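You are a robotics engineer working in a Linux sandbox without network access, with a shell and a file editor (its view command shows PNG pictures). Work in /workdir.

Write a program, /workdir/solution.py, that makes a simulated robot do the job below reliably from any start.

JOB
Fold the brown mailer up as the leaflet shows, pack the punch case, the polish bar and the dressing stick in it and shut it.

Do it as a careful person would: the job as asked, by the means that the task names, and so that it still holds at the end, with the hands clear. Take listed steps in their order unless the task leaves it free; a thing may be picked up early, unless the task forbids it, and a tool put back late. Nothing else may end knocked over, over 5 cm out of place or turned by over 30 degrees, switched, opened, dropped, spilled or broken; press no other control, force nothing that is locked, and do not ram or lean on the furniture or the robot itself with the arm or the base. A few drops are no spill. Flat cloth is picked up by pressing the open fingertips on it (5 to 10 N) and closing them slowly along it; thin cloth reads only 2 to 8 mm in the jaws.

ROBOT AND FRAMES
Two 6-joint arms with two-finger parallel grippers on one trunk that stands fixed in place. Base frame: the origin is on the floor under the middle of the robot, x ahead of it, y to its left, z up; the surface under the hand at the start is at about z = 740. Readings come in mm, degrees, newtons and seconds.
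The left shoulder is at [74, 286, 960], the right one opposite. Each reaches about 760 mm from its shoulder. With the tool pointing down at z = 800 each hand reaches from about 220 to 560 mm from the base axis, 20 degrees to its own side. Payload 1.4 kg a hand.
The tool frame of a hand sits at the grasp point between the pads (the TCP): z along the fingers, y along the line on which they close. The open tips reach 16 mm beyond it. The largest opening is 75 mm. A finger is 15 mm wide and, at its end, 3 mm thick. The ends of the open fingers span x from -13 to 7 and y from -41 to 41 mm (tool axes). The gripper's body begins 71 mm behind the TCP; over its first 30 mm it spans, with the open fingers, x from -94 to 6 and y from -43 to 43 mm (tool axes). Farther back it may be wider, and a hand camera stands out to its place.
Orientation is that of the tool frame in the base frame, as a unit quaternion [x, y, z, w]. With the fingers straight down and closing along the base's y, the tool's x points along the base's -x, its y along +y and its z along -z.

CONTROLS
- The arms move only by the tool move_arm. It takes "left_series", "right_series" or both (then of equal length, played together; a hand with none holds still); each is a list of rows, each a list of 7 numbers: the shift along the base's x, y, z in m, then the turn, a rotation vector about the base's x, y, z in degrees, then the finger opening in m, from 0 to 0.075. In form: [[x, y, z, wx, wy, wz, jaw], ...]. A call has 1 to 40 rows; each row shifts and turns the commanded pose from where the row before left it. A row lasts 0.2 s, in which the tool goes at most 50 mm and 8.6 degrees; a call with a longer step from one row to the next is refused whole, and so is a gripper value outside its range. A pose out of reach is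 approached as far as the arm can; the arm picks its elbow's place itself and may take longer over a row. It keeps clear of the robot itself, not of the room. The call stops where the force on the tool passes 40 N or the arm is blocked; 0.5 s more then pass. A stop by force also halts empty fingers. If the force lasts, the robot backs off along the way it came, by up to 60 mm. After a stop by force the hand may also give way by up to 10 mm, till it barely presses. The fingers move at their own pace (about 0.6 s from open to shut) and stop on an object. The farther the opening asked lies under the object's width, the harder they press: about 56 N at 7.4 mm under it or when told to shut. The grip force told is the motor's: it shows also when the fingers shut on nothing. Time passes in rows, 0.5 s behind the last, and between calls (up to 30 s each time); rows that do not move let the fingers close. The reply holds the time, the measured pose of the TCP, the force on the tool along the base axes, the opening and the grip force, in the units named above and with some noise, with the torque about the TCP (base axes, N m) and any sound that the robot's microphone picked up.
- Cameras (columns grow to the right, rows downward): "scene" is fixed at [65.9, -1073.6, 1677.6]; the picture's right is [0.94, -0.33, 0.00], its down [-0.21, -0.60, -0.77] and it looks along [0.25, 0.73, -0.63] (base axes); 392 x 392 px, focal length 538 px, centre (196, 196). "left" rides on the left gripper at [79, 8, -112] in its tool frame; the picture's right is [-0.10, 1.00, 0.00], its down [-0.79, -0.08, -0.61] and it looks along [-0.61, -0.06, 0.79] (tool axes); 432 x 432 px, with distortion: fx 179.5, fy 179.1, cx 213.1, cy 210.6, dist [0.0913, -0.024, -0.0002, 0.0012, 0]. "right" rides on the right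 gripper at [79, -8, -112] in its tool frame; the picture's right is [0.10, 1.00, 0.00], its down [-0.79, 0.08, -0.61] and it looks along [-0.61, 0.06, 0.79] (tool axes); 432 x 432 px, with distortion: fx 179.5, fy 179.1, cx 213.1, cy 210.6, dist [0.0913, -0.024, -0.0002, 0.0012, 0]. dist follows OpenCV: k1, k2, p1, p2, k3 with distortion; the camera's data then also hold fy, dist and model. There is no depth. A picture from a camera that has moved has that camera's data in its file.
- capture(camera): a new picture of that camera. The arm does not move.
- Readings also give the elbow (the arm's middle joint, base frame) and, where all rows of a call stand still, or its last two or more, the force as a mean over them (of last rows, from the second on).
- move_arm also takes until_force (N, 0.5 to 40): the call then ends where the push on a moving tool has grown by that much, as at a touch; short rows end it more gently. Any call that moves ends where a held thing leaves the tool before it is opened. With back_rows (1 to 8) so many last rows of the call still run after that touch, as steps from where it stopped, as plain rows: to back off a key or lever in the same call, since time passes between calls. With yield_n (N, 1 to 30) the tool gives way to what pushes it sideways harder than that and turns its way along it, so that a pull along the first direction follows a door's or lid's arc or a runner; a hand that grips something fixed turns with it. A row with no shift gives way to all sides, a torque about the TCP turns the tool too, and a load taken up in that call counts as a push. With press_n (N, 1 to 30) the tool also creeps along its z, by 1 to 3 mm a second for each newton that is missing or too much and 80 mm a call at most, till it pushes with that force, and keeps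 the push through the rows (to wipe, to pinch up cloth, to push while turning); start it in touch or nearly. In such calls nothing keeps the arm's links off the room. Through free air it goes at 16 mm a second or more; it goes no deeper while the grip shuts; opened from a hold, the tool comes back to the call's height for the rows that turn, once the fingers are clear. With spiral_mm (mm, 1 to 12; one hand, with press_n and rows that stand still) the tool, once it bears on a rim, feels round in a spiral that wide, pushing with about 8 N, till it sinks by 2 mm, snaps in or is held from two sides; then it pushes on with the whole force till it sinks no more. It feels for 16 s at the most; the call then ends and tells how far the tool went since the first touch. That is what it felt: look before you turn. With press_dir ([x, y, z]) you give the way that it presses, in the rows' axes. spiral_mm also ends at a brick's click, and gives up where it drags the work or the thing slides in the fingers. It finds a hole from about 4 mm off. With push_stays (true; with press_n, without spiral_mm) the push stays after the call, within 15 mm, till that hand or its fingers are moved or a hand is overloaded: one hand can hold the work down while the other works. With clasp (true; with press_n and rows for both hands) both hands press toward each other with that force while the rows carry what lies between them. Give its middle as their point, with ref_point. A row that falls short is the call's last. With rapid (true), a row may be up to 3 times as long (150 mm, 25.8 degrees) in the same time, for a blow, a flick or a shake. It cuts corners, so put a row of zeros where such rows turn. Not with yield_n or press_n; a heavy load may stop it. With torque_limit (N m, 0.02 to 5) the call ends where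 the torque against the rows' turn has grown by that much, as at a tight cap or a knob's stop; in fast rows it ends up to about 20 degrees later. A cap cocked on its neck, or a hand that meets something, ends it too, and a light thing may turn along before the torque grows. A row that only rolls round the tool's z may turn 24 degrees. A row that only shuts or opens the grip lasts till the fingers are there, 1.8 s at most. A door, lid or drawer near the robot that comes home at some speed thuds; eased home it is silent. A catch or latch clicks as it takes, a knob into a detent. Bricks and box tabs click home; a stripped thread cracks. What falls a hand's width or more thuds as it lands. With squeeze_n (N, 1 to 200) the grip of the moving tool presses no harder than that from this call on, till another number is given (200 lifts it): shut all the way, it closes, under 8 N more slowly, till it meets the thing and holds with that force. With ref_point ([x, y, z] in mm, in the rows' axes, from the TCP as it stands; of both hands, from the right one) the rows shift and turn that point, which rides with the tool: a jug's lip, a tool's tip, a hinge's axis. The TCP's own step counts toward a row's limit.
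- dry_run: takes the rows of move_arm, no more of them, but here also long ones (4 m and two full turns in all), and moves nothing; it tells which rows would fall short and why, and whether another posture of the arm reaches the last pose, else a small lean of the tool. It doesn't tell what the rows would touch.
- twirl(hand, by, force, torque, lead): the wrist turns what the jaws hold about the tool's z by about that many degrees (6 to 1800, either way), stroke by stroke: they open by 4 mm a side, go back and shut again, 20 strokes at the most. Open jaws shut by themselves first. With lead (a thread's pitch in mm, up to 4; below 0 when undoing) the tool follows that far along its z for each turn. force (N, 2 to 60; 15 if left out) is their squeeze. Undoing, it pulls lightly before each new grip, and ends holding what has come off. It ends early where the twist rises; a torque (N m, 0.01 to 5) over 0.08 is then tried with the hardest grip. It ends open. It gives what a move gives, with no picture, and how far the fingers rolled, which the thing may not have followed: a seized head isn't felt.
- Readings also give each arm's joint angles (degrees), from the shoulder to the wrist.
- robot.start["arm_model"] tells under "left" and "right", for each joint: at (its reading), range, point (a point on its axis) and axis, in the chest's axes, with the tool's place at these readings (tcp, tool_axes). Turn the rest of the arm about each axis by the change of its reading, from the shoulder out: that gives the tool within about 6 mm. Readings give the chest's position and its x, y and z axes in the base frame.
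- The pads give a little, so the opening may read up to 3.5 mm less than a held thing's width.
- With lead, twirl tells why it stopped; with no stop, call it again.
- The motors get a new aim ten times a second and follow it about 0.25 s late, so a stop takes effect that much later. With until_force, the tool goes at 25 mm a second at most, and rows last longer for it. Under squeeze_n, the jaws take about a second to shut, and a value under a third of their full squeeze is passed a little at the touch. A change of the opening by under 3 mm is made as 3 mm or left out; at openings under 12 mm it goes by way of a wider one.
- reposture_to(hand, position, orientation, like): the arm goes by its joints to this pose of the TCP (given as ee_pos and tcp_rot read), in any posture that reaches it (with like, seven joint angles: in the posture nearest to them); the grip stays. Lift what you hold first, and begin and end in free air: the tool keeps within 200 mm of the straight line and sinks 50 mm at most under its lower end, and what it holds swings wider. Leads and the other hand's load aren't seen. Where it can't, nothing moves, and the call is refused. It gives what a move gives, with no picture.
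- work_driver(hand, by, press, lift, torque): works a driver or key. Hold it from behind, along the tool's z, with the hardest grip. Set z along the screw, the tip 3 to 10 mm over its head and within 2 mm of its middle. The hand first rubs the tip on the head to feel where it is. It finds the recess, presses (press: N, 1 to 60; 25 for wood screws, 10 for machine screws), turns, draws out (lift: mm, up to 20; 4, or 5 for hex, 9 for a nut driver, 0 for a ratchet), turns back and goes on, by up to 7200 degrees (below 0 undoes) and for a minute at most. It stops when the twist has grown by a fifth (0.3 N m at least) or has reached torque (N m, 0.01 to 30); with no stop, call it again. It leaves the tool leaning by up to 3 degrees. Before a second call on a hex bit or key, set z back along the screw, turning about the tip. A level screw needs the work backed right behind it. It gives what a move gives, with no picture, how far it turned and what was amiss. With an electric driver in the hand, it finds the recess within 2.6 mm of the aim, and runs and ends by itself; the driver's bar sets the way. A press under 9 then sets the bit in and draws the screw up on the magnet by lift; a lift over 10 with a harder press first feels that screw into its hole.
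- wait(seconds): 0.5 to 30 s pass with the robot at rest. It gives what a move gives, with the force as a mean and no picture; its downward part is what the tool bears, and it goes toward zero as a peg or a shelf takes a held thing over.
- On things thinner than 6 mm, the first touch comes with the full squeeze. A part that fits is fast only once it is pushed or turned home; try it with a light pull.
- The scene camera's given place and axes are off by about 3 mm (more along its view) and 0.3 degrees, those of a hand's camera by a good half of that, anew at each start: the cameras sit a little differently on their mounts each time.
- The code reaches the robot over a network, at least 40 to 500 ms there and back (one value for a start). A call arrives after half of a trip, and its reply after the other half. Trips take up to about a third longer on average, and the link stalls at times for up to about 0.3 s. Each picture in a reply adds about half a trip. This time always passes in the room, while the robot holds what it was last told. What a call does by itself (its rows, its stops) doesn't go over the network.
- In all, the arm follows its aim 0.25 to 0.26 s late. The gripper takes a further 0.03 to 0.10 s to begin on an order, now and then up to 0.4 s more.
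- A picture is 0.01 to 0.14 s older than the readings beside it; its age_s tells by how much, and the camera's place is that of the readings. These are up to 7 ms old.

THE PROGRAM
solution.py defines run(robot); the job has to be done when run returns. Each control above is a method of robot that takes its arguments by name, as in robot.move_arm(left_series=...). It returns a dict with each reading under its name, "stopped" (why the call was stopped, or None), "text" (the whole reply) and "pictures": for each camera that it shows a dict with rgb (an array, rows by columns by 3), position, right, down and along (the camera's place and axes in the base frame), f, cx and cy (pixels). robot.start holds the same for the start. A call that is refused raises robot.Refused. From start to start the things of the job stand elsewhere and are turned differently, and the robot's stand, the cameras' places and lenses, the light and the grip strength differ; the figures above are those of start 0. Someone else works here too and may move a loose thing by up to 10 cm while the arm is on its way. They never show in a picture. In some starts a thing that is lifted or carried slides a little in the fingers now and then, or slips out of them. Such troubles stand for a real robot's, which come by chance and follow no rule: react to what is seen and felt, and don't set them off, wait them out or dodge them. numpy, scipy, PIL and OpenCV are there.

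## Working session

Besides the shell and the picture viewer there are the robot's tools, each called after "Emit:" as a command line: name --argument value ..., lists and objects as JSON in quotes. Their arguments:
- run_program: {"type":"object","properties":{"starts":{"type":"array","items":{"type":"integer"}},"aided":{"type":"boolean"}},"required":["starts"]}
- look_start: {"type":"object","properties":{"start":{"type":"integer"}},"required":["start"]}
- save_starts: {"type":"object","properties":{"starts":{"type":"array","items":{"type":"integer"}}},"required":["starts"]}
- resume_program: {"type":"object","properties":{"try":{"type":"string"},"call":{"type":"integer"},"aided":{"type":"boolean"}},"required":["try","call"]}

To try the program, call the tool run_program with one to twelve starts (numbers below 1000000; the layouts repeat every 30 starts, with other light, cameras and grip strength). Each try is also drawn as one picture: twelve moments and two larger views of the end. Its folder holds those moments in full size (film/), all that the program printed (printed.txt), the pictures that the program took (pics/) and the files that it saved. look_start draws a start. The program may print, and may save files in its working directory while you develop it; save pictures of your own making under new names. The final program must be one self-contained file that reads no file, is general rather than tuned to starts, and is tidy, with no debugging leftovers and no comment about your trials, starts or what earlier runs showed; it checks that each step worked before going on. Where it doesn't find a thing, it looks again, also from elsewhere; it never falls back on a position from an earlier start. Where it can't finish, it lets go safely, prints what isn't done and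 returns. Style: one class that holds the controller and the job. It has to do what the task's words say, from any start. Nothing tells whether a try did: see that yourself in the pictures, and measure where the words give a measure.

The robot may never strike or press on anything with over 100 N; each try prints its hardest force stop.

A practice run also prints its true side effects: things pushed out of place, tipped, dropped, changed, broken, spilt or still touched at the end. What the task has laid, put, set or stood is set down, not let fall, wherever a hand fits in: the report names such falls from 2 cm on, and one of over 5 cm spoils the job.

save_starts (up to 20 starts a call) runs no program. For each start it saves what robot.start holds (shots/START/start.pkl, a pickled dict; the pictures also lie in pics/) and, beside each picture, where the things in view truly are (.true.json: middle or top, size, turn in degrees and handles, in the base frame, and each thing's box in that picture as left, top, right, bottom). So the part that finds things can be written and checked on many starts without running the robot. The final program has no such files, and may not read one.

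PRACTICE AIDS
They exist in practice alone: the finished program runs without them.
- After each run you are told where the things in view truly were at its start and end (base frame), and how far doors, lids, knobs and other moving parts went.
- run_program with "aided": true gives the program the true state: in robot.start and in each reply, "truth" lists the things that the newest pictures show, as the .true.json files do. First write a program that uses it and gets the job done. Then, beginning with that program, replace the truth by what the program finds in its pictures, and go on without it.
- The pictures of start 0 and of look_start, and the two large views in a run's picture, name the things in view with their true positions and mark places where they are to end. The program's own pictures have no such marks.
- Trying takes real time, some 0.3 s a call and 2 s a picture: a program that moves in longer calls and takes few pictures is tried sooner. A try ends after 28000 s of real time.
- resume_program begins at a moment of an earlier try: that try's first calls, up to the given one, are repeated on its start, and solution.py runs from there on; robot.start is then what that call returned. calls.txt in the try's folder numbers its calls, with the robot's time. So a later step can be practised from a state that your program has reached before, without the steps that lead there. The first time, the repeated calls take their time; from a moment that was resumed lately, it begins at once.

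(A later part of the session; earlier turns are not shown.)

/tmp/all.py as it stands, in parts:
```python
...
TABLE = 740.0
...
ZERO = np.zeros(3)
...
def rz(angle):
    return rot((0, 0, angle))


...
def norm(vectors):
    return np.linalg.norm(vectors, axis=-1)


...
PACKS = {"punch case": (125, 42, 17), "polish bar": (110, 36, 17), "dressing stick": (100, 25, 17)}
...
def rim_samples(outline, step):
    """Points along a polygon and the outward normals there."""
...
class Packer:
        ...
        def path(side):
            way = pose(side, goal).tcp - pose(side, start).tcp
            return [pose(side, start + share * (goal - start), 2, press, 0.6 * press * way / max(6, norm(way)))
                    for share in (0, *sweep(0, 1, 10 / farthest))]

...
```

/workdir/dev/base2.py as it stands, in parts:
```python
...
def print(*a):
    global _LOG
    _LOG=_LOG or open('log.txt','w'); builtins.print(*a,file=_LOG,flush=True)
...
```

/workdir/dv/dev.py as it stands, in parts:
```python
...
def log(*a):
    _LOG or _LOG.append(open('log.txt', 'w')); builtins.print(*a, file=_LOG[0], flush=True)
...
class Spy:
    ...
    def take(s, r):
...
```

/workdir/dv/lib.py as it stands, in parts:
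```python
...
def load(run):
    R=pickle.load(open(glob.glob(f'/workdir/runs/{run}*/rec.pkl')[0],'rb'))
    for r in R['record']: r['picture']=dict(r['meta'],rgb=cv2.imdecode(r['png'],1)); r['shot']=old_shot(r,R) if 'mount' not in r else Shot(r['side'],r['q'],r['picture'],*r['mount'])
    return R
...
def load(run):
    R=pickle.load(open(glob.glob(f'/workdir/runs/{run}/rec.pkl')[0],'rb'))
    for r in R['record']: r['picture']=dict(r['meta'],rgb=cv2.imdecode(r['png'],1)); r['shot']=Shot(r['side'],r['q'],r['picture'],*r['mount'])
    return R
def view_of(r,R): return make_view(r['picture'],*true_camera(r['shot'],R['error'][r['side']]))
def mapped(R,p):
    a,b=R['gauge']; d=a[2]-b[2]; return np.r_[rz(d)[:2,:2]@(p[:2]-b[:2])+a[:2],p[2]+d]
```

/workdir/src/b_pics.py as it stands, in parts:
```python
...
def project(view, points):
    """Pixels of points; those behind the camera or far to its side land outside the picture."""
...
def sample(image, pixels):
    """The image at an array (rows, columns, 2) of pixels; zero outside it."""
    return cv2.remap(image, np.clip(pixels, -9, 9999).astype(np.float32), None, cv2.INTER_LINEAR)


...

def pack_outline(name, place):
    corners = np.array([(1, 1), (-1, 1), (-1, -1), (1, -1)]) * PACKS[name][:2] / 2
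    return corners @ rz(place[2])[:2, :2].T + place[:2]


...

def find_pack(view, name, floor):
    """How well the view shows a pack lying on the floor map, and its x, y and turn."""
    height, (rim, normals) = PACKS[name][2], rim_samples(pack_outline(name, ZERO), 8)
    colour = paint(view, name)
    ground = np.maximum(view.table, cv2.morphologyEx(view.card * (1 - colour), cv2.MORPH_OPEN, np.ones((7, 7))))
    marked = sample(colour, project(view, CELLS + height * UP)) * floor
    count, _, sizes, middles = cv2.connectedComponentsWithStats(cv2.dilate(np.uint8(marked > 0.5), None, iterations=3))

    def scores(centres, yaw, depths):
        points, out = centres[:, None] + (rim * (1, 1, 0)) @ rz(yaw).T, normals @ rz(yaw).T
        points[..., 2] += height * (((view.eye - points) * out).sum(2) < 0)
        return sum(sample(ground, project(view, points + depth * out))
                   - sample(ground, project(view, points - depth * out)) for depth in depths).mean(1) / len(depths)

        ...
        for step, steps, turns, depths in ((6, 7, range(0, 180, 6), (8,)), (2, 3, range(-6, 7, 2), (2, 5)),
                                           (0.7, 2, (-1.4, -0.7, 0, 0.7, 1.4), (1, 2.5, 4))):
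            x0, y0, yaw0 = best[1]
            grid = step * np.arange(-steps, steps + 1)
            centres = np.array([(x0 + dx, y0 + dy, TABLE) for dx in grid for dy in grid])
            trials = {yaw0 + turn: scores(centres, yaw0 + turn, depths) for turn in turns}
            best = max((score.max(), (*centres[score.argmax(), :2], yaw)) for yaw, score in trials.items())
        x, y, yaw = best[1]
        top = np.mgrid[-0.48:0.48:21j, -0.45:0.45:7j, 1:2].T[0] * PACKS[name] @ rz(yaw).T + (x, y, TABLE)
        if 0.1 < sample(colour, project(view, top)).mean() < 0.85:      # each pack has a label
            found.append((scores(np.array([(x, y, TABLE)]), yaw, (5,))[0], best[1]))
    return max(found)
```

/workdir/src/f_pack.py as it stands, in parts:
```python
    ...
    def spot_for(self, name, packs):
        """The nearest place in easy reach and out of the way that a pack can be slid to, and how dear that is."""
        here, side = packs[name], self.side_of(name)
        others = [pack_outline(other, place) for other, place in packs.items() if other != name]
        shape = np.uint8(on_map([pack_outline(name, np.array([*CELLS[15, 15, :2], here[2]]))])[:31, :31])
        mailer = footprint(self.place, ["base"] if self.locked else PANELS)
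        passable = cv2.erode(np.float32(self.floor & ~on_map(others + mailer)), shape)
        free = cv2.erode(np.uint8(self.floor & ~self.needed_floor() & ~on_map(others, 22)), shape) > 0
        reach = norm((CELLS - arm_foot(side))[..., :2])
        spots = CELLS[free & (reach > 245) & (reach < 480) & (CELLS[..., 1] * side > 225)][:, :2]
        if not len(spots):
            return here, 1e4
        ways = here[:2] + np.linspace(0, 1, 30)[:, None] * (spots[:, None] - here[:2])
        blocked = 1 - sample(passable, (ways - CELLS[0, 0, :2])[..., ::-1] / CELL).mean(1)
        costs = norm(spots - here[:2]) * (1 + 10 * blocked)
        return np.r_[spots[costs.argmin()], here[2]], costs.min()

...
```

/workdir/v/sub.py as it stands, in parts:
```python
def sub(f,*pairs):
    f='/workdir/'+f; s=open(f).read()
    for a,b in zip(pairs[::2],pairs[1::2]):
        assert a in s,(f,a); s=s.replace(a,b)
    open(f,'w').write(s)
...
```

```bash
cd /workdir && ls -t v/*.py | head -10 && cat $(ls -t v/j*.py | head -1) && cat mk.sh res.sh sm.sh && cat dv/dev.py dv/r2.py && ls -d runs/* 2>/dev/null | tail -20; ls | head -50
```

```text
v/state.py
v/j3.py
v/j2.py
v/pst.py
v/c.py
v/j.py
v/lag2.py
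v/lag.py
v/t3.py
v/t4.py
def tpinch(self, side, hinge, azimuth, length, tilt, inset, l0, sq=12, wait=4, step=0.5, pr=22, dr=4.5):
        inward, shut = rz(azimuth)[:, 0], length - inset - 1.5
        point, wide = np.array([*hinge, 0]) - inset * inward, min(75, shut + 8)
        def pose(height, lean, jaw=None, span=wide, press=0, draw=0, lift=0):
            back = tilt + max(0, tilt) * max(0, lean - 10) / 15
            turn = rz(azimuth) @ ry(lean) @ rx(side * back) @ rz(90 * side)
            spot = ({1: 7, 0: -1, -1: -9}[np.sign(tilt)], -side * span / 2, 16)
            return self.at(point + height * UP, turn, jaw, spot, draw * inward - press * UP,
                           np.cross(turn[:, 1] * side * span, lift * UP) / 1000)
        def pinching(lean):
            return pose(0, lean, shut - 17, shut, np.interp(lean, (15, 45), (pr, 15)),
                        np.interp(lean, (15, 35), (dr, 0)), np.interp(lean, (0, 7), (0, 2.5)))
        self.move(side, pose(30, l0, wide))
        self.move(side, pose(8, l0), speed=15)
        self.settle(side)
        self.move(side, pose(0, l0), pose(0, l0, None, wide, pr), speed=4, hold=1)
        self.move(side, *map(pinching, [l0] * wait + [*sweep(l0, 1, step), 2, 4, 7]), rows=1, squeeze=sq)
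        out=[]
        for l in (7,8,9,9):
            if l>7: self.move(side,pinching(l))
            a=self.robot.angles; back=rz(-self.place[2]); p=self.pose(side)
            lean=(back@rot_vector(p.axes@pose(0,0).axes.T))
            if self.opening(side)<55 or a['back']<3: out.append('X'); break
            out.append(f"{a['back']+lean[1]:.1f}")
        log('T',l0,sq,wait,step,pr,dr,tilt,*out,f"{self.opening(side):.1f}",self.place.astype(int))
        self.move(side, pose(0, 2, 69, 69,3), hold=2, squeeze=200); self.move(side, pose(20, 0),hold=1)
def job(d):
    side=d.lead
    d.travel(side, d.at((-20, 117 * side, 140), EYE, 75), d.at((90, 117 * side, 90), rz(-90 * side)))
    off=d.place-d.mapped(d.robot.place); log('off',off)
    for rep in range(3):
        for tilt,k in ((-3,dict(l0=-2.2)),(-3,dict(l0=-4)),(-3,dict(l0=-5.5)),(-3,dict(l0=-4,sq=17)),(-3,dict(l0=-4,step=1)),(4,dict(l0=-4)),(0,dict(l0=-4))):
            d.place=d.mapped(d.robot.place)+off
            tpinch(d,side,(59,(117 if tilt<0 else 133 if tilt>0 else 125)*side),180,69.5,tilt,6,**k)
#!/bin/bash
cd /workdir; cat "$@" > solution.py; python3 -c "import ast;ast.parse(open('solution.py').read())"
#!/bin/bash
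# res.sh RUN CALL [extra files]: build for resume_program
cd /workdir; python3 -c "
import pickle,zlib,base64
R=pickle.load(open('runs/$1/rec.pkl','rb')); print('STATE =',repr(base64.b64encode(zlib.compress(R['states'][$2])).decode()))" > v/state.py
./mk.sh src/*.py dv/dev.py dv/r2.py v/state.py "${@:3}"
#!/bin/bash
# sm.sh PREFIX: one line of steps for each try, with the tracker's misses
cd /workdir; python3 - $1 <<'PY'
import sys,re,glob,itertools
S={'take the blank to where I ':'>','slide the ':'s:','crease the front wall':'CF','raise the front wall':'RF','raise the back wall':'RB','fold the left ears in':'EL','fold the right ears in':'ER','stand the front wall up':'SF','stand the back wall up':'SB','crease the left wall':'CL','crease the right wall':'CR','seat the first wall':'SEAT','roll the right wall in':'WR','roll the left wall in':'WL','pack the ':'p:','bend the left wing':'GL','bend the right wing':'GR','bend the tuck flap':'T','shut the lid':'LID','punch case':'pu','polish bar':'po','dressing stick':'dr'}
for d in sorted(glob.glob(f'runs/{sys.argv[1]}*')):
    out=[]; last=''
    for l in open(d+'/log.txt'):
        if m:=re.match(r'== (\d+) t=(\d+) (.*)',l):
            w=m[3]
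            for a,b in S.items(): w=w.replace(a,b)
            out.append(f'{w}@{m[1]}')
        elif m:=re.match(r' +look .*off truth \[(.*)\] at \[.*\] (.*)',l):
            e=[float(x) for x in m[1].split()]
            if len(sys.argv)<3 and m[2].strip() and '(' in m[2] or 'again' in m[2]: out[-1]+='{'+m[2].strip()+'}'
        elif not re.match(r' +(>|!!|pack)|cal|DONE',l): last=l.strip()[:100] or last
    print(d[5:],' '.join(out),last,open(d+'/printed.txt').read().strip()[:400].replace('\n',' | '))
PY


import pickle, builtins, time, traceback, sys
np.set_printoptions(precision=1, suppress=True, linewidth=200)
_LOG = []
def log(*a):
    _LOG or _LOG.append(open('log.txt', 'w')); builtins.print(*a, file=_LOG[0], flush=True)
def short(n): return n if isinstance(n, str) else 'lr'[n[1] < 0] + ''.join(w[:2] for w in n[0].split())
def crease_of(name):
    side = 1 if 'left' in name else -1 if 'right' in name else 0
    for key in ('front ear', 'back ear', 'wing', 'outer', 'top', 'inner', 'tuck', 'lid', 'front', 'back'):
        if key in name: return (key, side) if side else key
def read_truth(things):
    T = {t['name']: t for t in things}; m = T.get('brown mailer')
    place = m and np.array([*m['centre'][:2], (m['yaw'] + 270) % 360 - 180])
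    angles = {crease_of(n): t['now'] for n, t in T.items() if 'now' in t and 'mailer' in n}
    packs = {n: np.array([*t['centre'], t['yaw'], t['tilt']]) for n, t in T.items() if n in PACKS}
    return place, angles, packs, m and m['tilt']
class Spy:
    def __init__(s, robot): s.r = robot; s.start = robot.start; s.Refused = robot.Refused; s.n = 0; s.place = None; s.angles = dict(FLAT); s.packs = {}; s.told = dict(FLAT); s.toldplace = np.zeros(3); s.t = 0; s.take(s.start)
    def take(s, r):
        s.t = r.get('time', s.t)
        if 'truth' not in r: return
        place, angles, packs, tilt = read_truth(r['truth']); s.angles.update(angles); s.packs.update(packs); s.tilt = tilt
        if place is not None: s.place = place
        ch = [f'{short(k)}={v:.0f}' for k, v in s.angles.items() if abs(v - s.told[k]) > 2.5]
        s.told.update({k: v for k, v in s.angles.items() if abs(v - s.told[k]) > 2.5})
        if s.place is not None and abs((s.place - s.toldplace) * [1, 1, 2]).max() > 3: s.toldplace = s.place; ch.append(f'm={s.place.astype(int)}')
        if tilt and tilt > 3: ch.append(f'tilt={tilt}')
        if ch: log(f'   > {s.n}', *ch)
    def __getattr__(s, name):
        def call(**k):
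            r = getattr(s.r, name)(**k); s.n += 1; s.take(r)
            extra = [l[:110] for l in r['text'].split('\n') if l and not l.startswith(('stops so far', 'left_', 'right_', 'chest', 'time', 'left joints', 'right joints'))]
            if name != 'capture' and extra: log(f'   !! {s.n}', extra)
            return r
        return call
class Dev(Packer):
    def __init__(s, robot):
        s.record = []; s.lag = []; s.scenes = []; s.looks = []; s.gauge = None; s.states = {}; s.moves = open('moves.txt', 'w'); super().__init__(Spy(robot))
    def shoot(s, side):
        shot = super().shoot(side); r = s.robot
        s.record.append(dict(n=r.n, side=side, q=shot[1], mount=shot[3:], meta={k: v for k, v in shot[2].items() if k != 'rgb'}, png=cv2.imencode('.png', shot[2]['rgb'])[1], truth=(r.place, dict(r.angles), dict(r.packs)), belief=(s.place.copy(), dict(s.angles)), error=s.error, jaw=s.opening(side), where=[f.name for f in traceback.extract_stack()[-7:-1]]))
        return shot
    def travel(s, side, *a, **k):
        super().travel(side, *a, **k)
        if k.get('hold'): s.lag += [(h, s.joints_to(h, s.aim[h]), s.joints(h), s.trend[h].copy()) for h in (SIDES if k.get('other') else [side])]
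    EXTRA = [(440, 150, 1010, 14, 12, 0, 75), (360, 230, 930, 10, 22, -75, 75), (290, 130, 900, 25, 15, -20, 75)]
    def calibrate(s, shots):
        ok = super().calibrate(shots); s.gauge = s.robot.place is not None and (s.place.copy(), s.robot.place.copy()); log('cal', ok, s.place, s.robot.place); return ok
    def mapped(s, p):
        a, b = s.gauge; d = a[2] - b[2]; return np.r_[rz(d)[:2, :2] @ (p[:2] - b[:2]) + a[:2], p[2] + d]
    STOP, LIMIT, SNAP, SNAPCAM = (), 9, (), ()
    KEEP = 'error aim sent trend trim clicks place angles packs packed clicked locked lead stations floor tries gauge'.split()
    def snapshot(s):
        d = {k: getattr(s, k) for k in s.KEEP}; d['aim'] = {h: tuple(p) for h, p in s.aim.items()}; r = s.robot
        s.states[r.n] = pickle.dumps((d, (r.n, r.place, r.angles, r.packs)))
    def restore(s, blob):
        import base64, zlib
        d, (r) = pickle.loads(zlib.decompress(base64.b64decode(blob))); s.__dict__.update(d); s.aim = {h: Pose(*p) for h, p in s.aim.items()}
        s.robot.n, s.robot.place, s.robot.angles, s.robot.packs = r; s.get_ready = lambda: None
    def play(s, steps, squeeze=None):
        st = [f for f in traceback.extract_stack()[:-1] if f.name not in ('move', 'travel', 'play', 'work', '<lambda>', 'both', 'run')]
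        try: super().play(steps, squeeze)
        finally:
            back = rz(-s.place[2]); out = []
            for h in steps:
                p, a = s.pose(h), steps[h][-1]; tip = lambda p: back @ (p.tcp + p.axes @ TIP - mailer_frame(s.place)[1])
                out.append(f"{HAND[h][0]} at{tip(a).round().astype(int)} e{tip(p) - tip(a)} r{(back @ rot_vector(p.axes @ a.axes.T)).round().astype(int)} F{(back @ s.reading[HAND[h] + '_force']).round().astype(int)} j{s.opening(h):.1f}/{s.reading[HAND[h] + '_gripper_force']:.0f}")
            s.moves.write(re.sub(r'\[ ', '[', re.sub(' +', ' ', f"{s.robot.n} {st[-1].name}:{st[-1].lineno} " + ' '.join(out))) + '\n'); s.moves.flush()
        if st[-1].name in s.SNAP:
            for h in s.SNAPCAM or steps: s.shoot(h) if h else s.scene()
    def next_step(s):
        s.snapshot(); st = super().next_step(); log(f'== {s.robot.n} t={s.robot.t:.0f}', st and st[0])
        return None if st and (any(w in st[0] for w in s.STOP) or s.tries[st[0]] >= s.LIMIT) else st
    def look_for(s, name):
        super().look_for(name); t = s.robot.packs.get(name); log('   pack', name[:5], s.packs[name], 'true', t)
    def scene(s):
        p = s.robot.capture(camera='scene')['pictures']['scene']
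        s.scenes.append(dict(n=s.robot.n, meta={k: v for k, v in p.items() if k != 'rgb'}, png=cv2.imencode('.png', p['rgb'])[1]))
    def look(s, before, troubled=False):
        first = len(s.record); was = s.place; t = time.process_time()
        try: super().look(before, troubled)
        finally:
            r = s.robot; aided = r.place is not None; truth = s.mapped(r.place) if aided and s.gauge else s.place
            if aided: off = ' '.join(f'{short(n)}={v:.0f}({r.angles[n]:.0f})' for n, v in s.angles.items() if abs(v - r.angles[n]) > (2.5 if n in ('front', 'back') else 5) and n[1] not in s.locked)
            else: off = ' '.join(f'{short(n)}={v:.0f}' for n, v in s.angles.items() if abs(v - before[n]) > 2.5)
            log('   look', s.place, 'off truth', s.place - truth, 'at', s.place.round().astype(int), off, f'again{len(s.record) - first}' * (len(s.record) - first > 6))
            s.looks.append(dict(first=first, count=len(s.record) - first, place=s.place, truth=truth, locked=list(s.locked), packed=list(s.packed), before=before, angles=dict(s.angles), cpu=time.process_time() - t)); s.save()
    def save(s): pickle.dump(dict(record=s.record, lag=s.lag, error=s.error, scenes=s.scenes, looks=s.looks, gauge=s.gauge, floor=s.floor, stations=s.stations, lead=s.lead, states=s.states), open('rec.pkl', 'wb'))
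def run(robot):
    d = Dev(robot)
    try:
        if 'STATE' in globals(): d.restore(STATE)
        else: d.scene()
        job(d); log('DONE', dict(d.tries))
    except Exception: log(traceback.format_exc()[-300:]); d.let_go()
    finally: d.save()
def job(d): d.work()
runs/101_start32
runs/101_start33
runs/101_start35
runs/101_start36
runs/101_start38
runs/101_start39
runs/101_start40
runs/102_start30
runs/103_start41
runs/103_start42
runs/103_start43
runs/103_start44
runs/103_start45
runs/103_start46
runs/103_start47
runs/103_start48
runs/104_start48
runs/105_start48
runs/106_start48
runs/107_start48
bak
dev
dv
kin0.py
lc.sh
lc2.sh
lg.sh
mk.sh
mont.py
mv.sh
pics
res.sh
runs
shots
sm.sh
solution.py
src
start0
v
```

```bash
cd /workdir && cat > v/slides.py <<'EOF'
import sys,re,glob,numpy as np
for d in sorted(sum([glob.glob(f'runs/{p}*') for p in sys.argv[1:]],[])):
    last={}; step=None
    for l in open(d+'/log.txt'):
        if m:=re.match(r'== (\d+) t=(\d+) (.*)',l): step=m[3]; n=m[1]; first=True
        elif m:=re.match(r' +pack (\S+) +\[(.*?)\] true \[(.*?)\]',l):
            p=np.array([float(x) for x in m[2].split()]); t=[float(x) for x in m[3].split()]
            if m[1] in last and step and np.hypot(*(p-last[m[1]])[:2])>3 or step and step.startswith('slide'):
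                a=last[m[1]]; s=np.sign(a[1]); r=lambda p:int(np.hypot(p[0]-60,p[1]-300*s))
                print(d[5:],n,step[:8],m[1],a.astype(int),'->',p.astype(int),'r',r(a),r(p),'moved',int(np.hypot(*(p-a)[:2])),'tilt',t[-1])
            last[m[1]]=p
EOF
python3 v/slides.py 101 103
```

```text
101_start30 47 slide th punch [409 295  32] -> [287 341  42] r 349 231 moved 129 tilt 0.0
101_start30 66 slide th polis [ 501 -265   90] -> [ 516 -329   89] r 442 457 moved 65 tilt 0.0
101_start30 84 slide th dress [ 564 -449   46] -> [ 520 -461   46] r 525 487 moved 45 tilt 0.0
101_start30 104 slide th polis [ 516 -329   89] -> [ 506 -341   89] r 457 448 moved 15 tilt 0.0
101_start32 47 slide th punch [462 283   6] -> [410 356  16] r 402 355 moved 89 tilt 0.0
101_start32 66 slide th punch [410 356  16] -> [300 347  19] r 355 245 moved 110 tilt 0.0
101_start32 85 slide th dress [ 563 -330  106] -> [ 536 -329  106] r 504 477 moved 26 tilt 0.0
101_start33 47 slide th punch [552 315  92] -> [536 313  92] r 492 476 moved 16 tilt 0.0
101_start33 66 slide th dress [ 603 -325  147] -> [ 533 -321  146] r 543 474 moved 69 tilt 0.0
101_start33 427 pack the punch [535 314  92] -> [510 317  96] r 476 451 moved 25 tilt 0.0
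101_start35 47 slide th punch [571 269  50] -> [536 354  60] r 512 479 moved 91 tilt 0.0
101_start36 47 slide th punch [478 227  24] -> [308 352  46] r 424 254 moved 210 tilt 0.0
101_start36 70 slide th polis [ 469 -286    3] -> [ 470 -343  174] r 409 413 moved 56 tilt 0.0
101_start36 89 slide th polis [ 470 -343  174] -> [ 470 -348  174] r 413 413 moved 5 tilt 0.0
101_start38 47 slide th polis [ 441 -320  174] -> [ 439 -357  168] r 381 383 moved 36 tilt 0.0
101_start38 65 slide th dress [ 496 -218    6] -> [ 529 -234    4] r 444 474 moved 36 tilt 0.0
101_start39 47 slide th polis [ 549 -197  106] -> [ 538 -322  102] r 499 479 moved 126 tilt 0.0
101_start39 67 slide th dress [ 329 -300   13] -> [ 280 -364  165] r 269 230 moved 80 tilt 0.0
101_start40 47 slide th punch [449 398  91] -> [504 350  85] r 402 447 moved 72 tilt 0.0
101_start40 68 slide th dress [ 471 -235   98] -> [ 497 -302   96] r 416 437 moved 72 tilt 0.0
103_start41 47 slide th polis [ 333 -337   12] -> [ 337 -361    7] r 275 283 moved 25 tilt 0.0
103_start41 64 slide th dress [ 478 -303   51] -> [ 497 -320   50] r 418 438 moved 25 tilt 0.0
103_start42 47 slide th punch [489 328  74] -> [524 331  74] r 430 465 moved 35 tilt 0.0
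103_start42 65 slide th polis [ 233 -313   95] -> [ 283 -355   88] r 174 230 moved 65 tilt 0.0
103_start42 83 slide th polis [ 283 -355   88] -> [ 296 -374   86] r 230 247 moved 22 tilt 0.0
103_start42 100 slide th dress [ 415 -191  161] -> [ 518 -226  160] r 371 464 moved 108 tilt 0.0
103_start42 119 slide th dress [ 518 -226  160] -> [ 531 -234  160] r 464 476 moved 16 tilt 0.0
103_start42 525 pack the dress [ 531 -234  160] -> [ 530 -237  160] r 476 474 moved 3 tilt 0.0
103_start43 47 slide th punch [441 341 131] -> [472 362 134] r 383 417 moved 37 tilt 0.0
103_start43 66 slide th polis [ 488 -184   54] -> [ 530 -268   44] r 443 471 moved 93 tilt 0.0
103_start43 86 slide th dress [ 393 -256   98] -> [ 325 -311   90] r 336 266 moved 87 tilt 0.0
103_start43 105 slide th dress [ 325 -311   90] -> [ 317 -323   88] r 266 258 moved 15 tilt 0.0
103_start43 123 slide th dress [ 317 -323   88] -> [ 313 -332   88] r 258 255 moved 9 tilt 0.0
103_start43 525 pack the dress [ 313 -332   88] -> [ 309 -332   93] r 255 251 moved 3 tilt 0.0
103_start44 47 slide th dress [ 444 -346  152] -> [ 443 -363  152] r 387 388 moved 16 tilt 0.0
103_start44 64 slide th polis [ 508 -155    9] -> [ 328 -324  170] r 470 270 moved 246 tilt 0.0
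103_start44 88 slide th polis [ 328 -324  170] -> [ 326 -327  169] r 270 267 moved 3 tilt 0.0
103_start44 105 slide th polis [ 326 -327  169] -> [ 323 -327  170] r 267 264 moved 3 tilt 0.0
103_start45 47 slide th polis [ 589 -108   98] -> [ 536 -239   96] r 562 479 moved 141 tilt 0.0
103_start45 70 slide th dress [ 386 -250   35] -> [ 333 -308   31] r 330 274 moved 78 tilt 0.0
103_start45 92 slide th dress [ 333 -308   31] -> [ 331 -311   31] r 274 271 moved 4 tilt 0.0
103_start45 112 slide th dress [ 331 -311   31] -> [ 329 -313   30] r 271 270 moved 2 tilt 0.0
103_start46 47 slide th polis [ 638 -308   98] -> [ 531 -367   91] r 578 476 moved 122 tilt 0.0
103_start46 67 slide th dress [ 466 -253  122] -> [ 358 -370  110] r 409 306 moved 159 tilt 0.0
103_start46 87 slide th punch [630 309 111] -> [539 307 112] r 570 479 moved 91 tilt 0.0
103_start46 106 slide th dress [ 358 -370  110] -> [ 351 -377  111] r 306 301 moved 9 tilt 0.0
103_start47 51 slide th polis [ 417 -310  154] -> [ 389 -368  153] r 357 336 moved 64 tilt 0.0
103_start47 71 slide th dress [ 626 -232   94] -> [ 534 -328   84] r 570 475 moved 132 tilt 0.0
103_start48 47 slide th polis [ 540 -173   28] -> [ 533 -305   15] r 497 473 moved 132 tilt 0.0
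103_start48 68 slide th punch [471 290  26] -> [537 349  31] r 411 479 moved 87 tilt 0.0
103_start48 86 slide th polis [ 533 -305   15] -> [ 533 -331   12] r 473 474 moved 26 tilt 0.0
103_start48 103 slide th dress [ 342 -248   39] -> [ 341 -260   38] r 287 283 moved 11 tilt 0.0
103_start48 122 slide th dress [ 341 -260   38] -> [ 340 -269   38] r 283 281 moved 9 tilt 0.0
103_start48 141 slide th dress [ 340 -269   38] -> [ 338 -277   38] r 281 279 moved 8 tilt 0.0
```

```bash
cd /workdir && ls runs/103_start48; cat > v/moved.py <<'EOF'
import sys,glob,pickle,numpy as np
np.set_printoptions(precision=0,suppress=True,linewidth=200)
for d in sorted(sum([glob.glob(f'runs/{p}*') for p in sys.argv[1:]],[])):
    try: R=pickle.load(open(d+'/rec.pkl','rb'))
    except Exception as e: continue
    mv={int(l.split()[0]):l.split()[1].split(':')[0] for l in open(d+'/moves.txt')}
    last={}; ln=0; lp=None
    for r in R['record']:
        for k,p in r['truth'][2].items():
            if k in last and np.hypot(*(p-last[k][0])[:2])>8:
                who=sorted({mv[n] for n in range(last[k][1],r['n']+1) if n in mv})
                if not {'slide_pack','pick','pack'}&set(who): print(d[5:],k,last[k][1],r['n'],last[k][0],p,who)
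            last[k]=(p,r['n'])
EOF
python3 v/moved.py 09 10
```

```text
calls.txt
film
film.png
log.txt
moves.txt
pics
printed.txt
rec.pkl
solution.py
```

```bash
cd /workdir && cat dv/lib.py && cat v/sub.py && nproc
```

```text
import pickle,sys,time,json,glob,os
SRC=''.join(open(f).read()+'\n' for f in sorted(glob.glob('/workdir/src/*.py')))
open('/tmp/all.py','w').write(SRC)
exec(compile(SRC,'/tmp/all.py','exec'))
np.set_printoptions(precision=1,suppress=True,linewidth=200)
from scipy.spatial import cKDTree
def box(x,y,z,d=6):
    g=[np.linspace(a,b,max(2,int(abs(b-a)/d)+1)) for a,b in (x,y,z)]; P=np.stack(np.meshgrid(*g,indexing='ij'),-1); m=np.ones(P.shape[:3],bool); m[1:-1,1:-1,1:-1]=0; return P[m]
import functools
@functools.lru_cache(None)
def hand_parts(j,s):
    parts={}; f=[]
    for z in np.arange(16,-61,-3.):
        x0=np.interp(z,[-60,-55,-42,16],[-72,-70,-55,-9]); t=np.interp(z,[-60,0,16],[21,5,3])
        for x in np.linspace(x0,6.5,int((6.5-x0)/4)+2):
            for sg in (1,-1): f+=[(x,sg*j/2,z),(x,sg*(j/2+t),z)]
    parts['finger']=np.array(f); w=max(43,j/2+22)
    parts['rack']=np.r_[box((-94,-70),(-w,w),(-71,-60)),box((-94,6),(-43,43),(-88,-71))]
    a=np.radians(np.arange(0,360,15)); parts['cyl']=np.array([(-44+28*np.cos(b),28*np.sin(b),z) for b in a for z in np.arange(-200,-88,8.)])
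    parts['cam']=np.r_[box((66,92),(8*s-13,8*s+13),(-133,-107)),box((-16,70),(8*s-5,8*s+5),(-125,-115))]
    return parts
def wrist_cloud(s,q):
    pts,ax,tcp,R=arm_chain(s,q); out=[]; a=np.radians(np.arange(0,360,30))
    def tube(p0,p1,r):
        d=unit(p1-p0); u=unit(np.cross(d,[0.3,0.5,0.8])); v=np.cross(d,u); t=np.linspace(0,1,int(norm(p1-p0)/10)+2)
        return ((p0+(p1-p0)*t[:,None])[:,None]+r*(np.cos(a)[:,None]*u+np.sin(a)[:,None]*v)).reshape(-1,3)
    W=pts[4]
    return np.vstack([tube(W+(pts[3]-W)*0.4,W+(pts[3]-W)*1.4,32),tube(pts[3],pts[2],30),tube(W,W+85*ax[4]*s,30)])
def cloud(s,pose):
    parts={k:v@pose.axes.T+pose.tcp for k,v in hand_parts(int(pose.jaw or 0),s).items()}
    parts['arm']=wrist_cloud(s,joints_for(s,pose.tcp,pose.axes)); return parts
def pdist(P,name,frames):
    R,t=frames.turns[NUMBER[name]],frames.shifts[NUMBER[name]]; L=(P-t)@R; a=PANELS[name].outline
    L=L[(abs(L[:,2])<25)&(L[:,:2]>a.min(0)-25).all(1)&(L[:,:2]<a.max(0)+25).all(1)]
    if not len(L): return 99
    b=np.roll(a,-1,0); e=b-a
    w=L[:,None,:2]-a; u=np.clip((w*e).sum(-1)/(e*e).sum(-1),0,1); de=np.linalg.norm(w-u[...,None]*e,axis=-1).min(1)
    cr=((a[:,1]>L[:,None,1])!=(b[:,1]>L[:,None,1]))&(L[:,None,0]<a[:,0]+(L[:,None,1]-a[:,1])*e[:,0]/np.where(e[:,1]==0,1e-9,e[:,1]))
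    return np.hypot(np.where(cr.sum(1)%2==1,0,de),np.maximum(abs(L[:,2]-1.5)-1.5,0)).min()
def body_gap(P):
    B=P[(abs(P[:,1])<260)&(P[:,2]<900)]
    return B[:,0].min()-180 if len(B) else 99
def hands_gap(C): return cKDTree(np.vstack(list(C[1].values()))).query(np.vstack(list(C[-1].values())))[0].min()
def short(n): return n if isinstance(n,str) else 'lr'[n[1]<0]+'.'+n[0].replace(' ','_')
def layout(n):
    T={}
    for f in glob.glob(f'/workdir/shots/{n}/pics/*.true.json'):
        for t in json.load(open(f))['things']: T.setdefault(t['name'],t)
    m=T['brown mailer']; return np.array([*m['centre'][:2],(m['yaw']+270)%360-180]),T
def start_of(n): return pickle.load(open(f'/workdir/shots/{n}/start.pkl','rb'))
FLAT=dict.fromkeys(CREASES,0.0)
def load(run):
    R=pickle.load(open(glob.glob(f'/workdir/runs/{run}*/rec.pkl')[0],'rb'))
    for r in R['record']: r['picture']=dict(r['meta'],rgb=cv2.imdecode(r['png'],1)); r['shot']=old_shot(r,R) if 'mount' not in r else Shot(r['side'],r['q'],r['picture'],*r['mount'])
    return R
class Stub:
    def __init__(s,n=27): s.start=start_of(n)
def camera_axes(p): return np.column_stack([p['right'],p['down'],p['along']])
def old_shot(r,R):
    s,q,p=r['side'],r['q'],r['picture']; tcp,ax=tool_at(s,q); L=min((l for l in R['lag'] if l[0]==s),key=lambda l:abs(l[2]-q).max())
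    return Shot(s,q+sag(s,q)-BACKLASH*L[3],p,ax.T@(p['position']-tcp),ax.T@camera_axes(p))
def load(run):
    R=pickle.load(open(glob.glob(f'/workdir/runs/{run}/rec.pkl')[0],'rb'))
    for r in R['record']: r['picture']=dict(r['meta'],rgb=cv2.imdecode(r['png'],1)); r['shot']=Shot(r['side'],r['q'],r['picture'],*r['mount'])
    return R
def view_of(r,R): return make_view(r['picture'],*true_camera(r['shot'],R['error'][r['side']]))
def mapped(R,p):
    a,b=R['gauge']; d=a[2]-b[2]; return np.r_[rz(d)[:2,:2]@(p[:2]-b[:2])+a[:2],p[2]+d]
def sub(f,*pairs):
    f='/workdir/'+f; s=open(f).read()
    for a,b in zip(pairs[::2],pairs[1::2]):
        assert a in s,(f,a); s=s.replace(a,b)
    open(f,'w').write(s)
def put(f,first,after,text):
    f='/workdir/'+f; s=open(f).read(); a=s.index(first); b=s.index(after,a+1) if after else len(s); open(f,'w').write(s[:a]+text+s[b:])
2
```

```bash
cd /workdir && cp -r src bak/src_107 && cat > /tmp/e1.py <<'EOF'
exec(open('/workdir/v/sub.py').read())
sub('src/b_pics.py',
'''def pack_outline(name, place):
    corners = np.array([(1, 1), (-1, 1), (-1, -1), (1, -1)]) * PACKS[name][:2] / 2''',
'''def pack_outline(size, place):
    corners = np.array([(1, 1), (-1, 1), (-1, -1), (1, -1)]) * size[:2] / 2''',
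'''def find_pack(view, name, floor):
    """How well the view shows a pack lying on the floor map, and its x, y and turn."""
    height, (rim, normals) = PACKS[name][2], rim_samples(pack_outline(name, ZERO), 8)
''',
'''def find_pack(view, name, floor, on_side=False):
    """How well the view shows a pack lying on the floor map, and its x, y and turn."""
    size = np.take(PACKS[name], (0, 2, 1) if on_side else (0, 1, 2))
    height, (rim, normals) = size[2], rim_samples(pack_outline(size, ZERO), 8)
''',
'''.T[0] * PACKS[name] @ rz(yaw).T + (x, y, TABLE)
        if 0.1 < sample(colour, project(view, top)).mean() < 0.85:      # each pack has a label
            found.append((scores(np.array([(x, y, TABLE)]), yaw, (5,))[0], best[1]))
''',
'''.T[0] * size @ rz(yaw).T + (x, y, TABLE)
        painted = sample(colour, project(view, top)).mean()
        if painted > 0.1:
            unlabelled = 0.12 * (painted > 0.85)
            found.append((scores(np.array([(x, y, TABLE)]), yaw, (5,))[0] - unlabelled, best[1]))
''')
sub('src/f_pack.py','pack_outline(other, place)','pack_outline(PACKS[other], place)','pack_outline(name, np','pack_outline(PACKS[name], np')
EOF
python3 /tmp/e1.py && cat > v/fp.py <<'EOF'
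exec(open('/workdir/dv/lib.py').read())
import collections
res=[]
for d in sorted(glob.glob('/workdir/runs/'+sys.argv[1]+'*')):
    run=os.path.basename(d); R=load(run); t=time.process_time(); n=0
    rec=R['record']
    for i,r in enumerate(rec):
        w=r['where']; kind='survey' if i<26 else 'pack' if 'sees_pack' in w else 'look' if 'look' in w else None
        if kind is None or kind=='look' and (i//6)%3: continue
        v=view_of(r,R)
        for name in PACKS:
            T=r['truth'][2].get(name)
            if T is None or T[2]>760: continue
            for os_ in (False,True)[:1+(kind=='pack')]:
                s,p=find_pack(v,name,R['floor'],os_); n+=1
                tp=mapped(R,np.array([T[0],T[1],T[3]]))
                res.append((run,i,kind,name,os_,s,norm(np.array(p[:2])-tp[:2]),p,r['side'],tp))
    print(run,(time.process_time()-t)/n,flush=True)
pickle.dump(res,open(f'/tmp/fp{sys.argv[1]}.pkl','wb'))
EOF
(python3 v/fp.py 101 > /tmp/o1 2>&1 &  python3 v/fp.py 103 > /tmp/o2 2>&1; wait; cat /tmp/o1 /tmp/o2)
```

```text
101_start30 0.04760758048648649
101_start32 0.0428456267679325
101_start33 0.06397677297510374
101_start35 0.05269673609433962
101_start36 0.050628922710144915
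101_start38 0.06221783241452989
101_start39 0.06433237898591547
101_start40 0.07494523350000004
103_start41 0.04858467307539682
103_start42 0.05765386915714285
103_start43 0.06366216802500002
103_start44 0.06864517773863635
103_start45 0.06439611080935247
103_start46 0.06203864262121213
103_start47 0.05867980600406503
103_start48 0.0702394674990138
```

```bash
cd /workdir && cat > v/fp2.py <<'EOF'
import pickle,numpy as np,collections
res=pickle.load(open('/tmp/fp101.pkl','rb'))+pickle.load(open('/tmp/fp103.pkl','rb'))
for kind in ('survey','pack','look'):
  for os_ in (False,True):
    for name in ('punch case','polish bar','dressing stick'):
        r=[x for x in res if x[2]==kind and x[3]==name and x[4]==os_]
        if not r: continue
        bad=sorted([(round(float(x[5]),2),x[0][4:],x[1],int(x[6])) for x in r if x[6]>15],reverse=True)[:4]
        print(kind,os_,name[:5],len(r),'good>.7:',sum(x[5]>.7 and x[6]<15 for x in r),'bad',bad)
g=collections.defaultdict(list)
for x in res:
    if x[2]=='look': g[x[0],(x[1]-26)//1000,x[3],tuple(np.round(x[9]/30))].append(x)
b=[max(v,key=lambda x:x[5]) for v in g.values()]
print(len(b),np.percentile([x[5] for x in b],[0,5,20,50]),np.percentile([x[6] for x in b if x[5]>.7],[50,90,100]))
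EOF
python3 v/fp2.py
```

```text
survey False punch 416 good>.7: 48 bad [(0.65, 'start36', 18, 656), (0.62, 'start48', 17, 717), (0.62, 'start45', 17, 809), (0.62, 'start42', 23, 102)]
survey False polis 416 good>.7: 100 bad [(0.82, 'start42', 0, 18), (0.78, 'start39', 18, 56), (0.65, 'start30', 18, 18), (0.57, 'start39', 22, 66)]
survey False dress 416 good>.7: 75 bad [(0.7, 'start47', 18, 27), (0.69, 'start33', 9, 15), (0.64, 'start46', 0, 19), (0.49, 'start32', 2, 15)]
pack False punch 182 good>.7: 40 bad [(0.62, 'start48', 268, 419), (0.62, 'start48', 253, 419), (0.62, 'start48', 238, 419), (0.62, 'start48', 223, 420)]
pack False polis 126 good>.7: 56 bad [(0.56, 'start45', 50, 385), (0.56, 'start45', 43, 385), (0.37, 'start40', 36, 53), (0.29, 'start38', 36, 22)]
pack False dress 182 good>.7: 67 bad [(0.0, 'start48', 275, 438), (0.0, 'start48', 274, 438), (0.0, 'start48', 273, 438), (0.0, 'start48', 272, 438)]
pack True punch 182 good>.7: 0 bad [(0.75, 'start46', 36, 755), (0.73, 'start46', 163, 390), (0.72, 'start46', 50, 733), (0.51, 'start42', 36, 817)]
pack True polis 126 good>.7: 5 bad [(0.91, 'start45', 27, 15), (0.82, 'start44', 28, 24), (0.66, 'start39', 36, 15), (0.57, 'start44', 36, 37)]
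pack True dress 182 good>.7: 58 bad [(0.82, 'start33', 28, 17), (0.0, 'start48', 275, 438), (0.0, 'start48', 274, 438), (0.0, 'start48', 273, 438)]
look False punch 739 good>.7: 72 bad [(0.81, 'start33', 128, 31), (0.8, 'start35', 108, 27), (0.76, 'start42', 147, 20), (0.74, 'start33', 129, 39)]
look False polis 589 good>.7: 172 bad [(0.72, 'start46', 145, 15), (0.67, 'start45', 109, 22), (0.66, 'start43', 37, 16), (0.64, 'start35', 108, 44)]
look False dress 627 good>.7: 97 bad [(0.74, 'start40', 111, 17), (0.65, 'start40', 39, 17), (0.61, 'start40', 93, 21), (0.58, 'start33', 39, 21)]
76 [0.         0.         0.44494048 0.78037614] [ 2.92444906  7.8887188  38.64685029]
```

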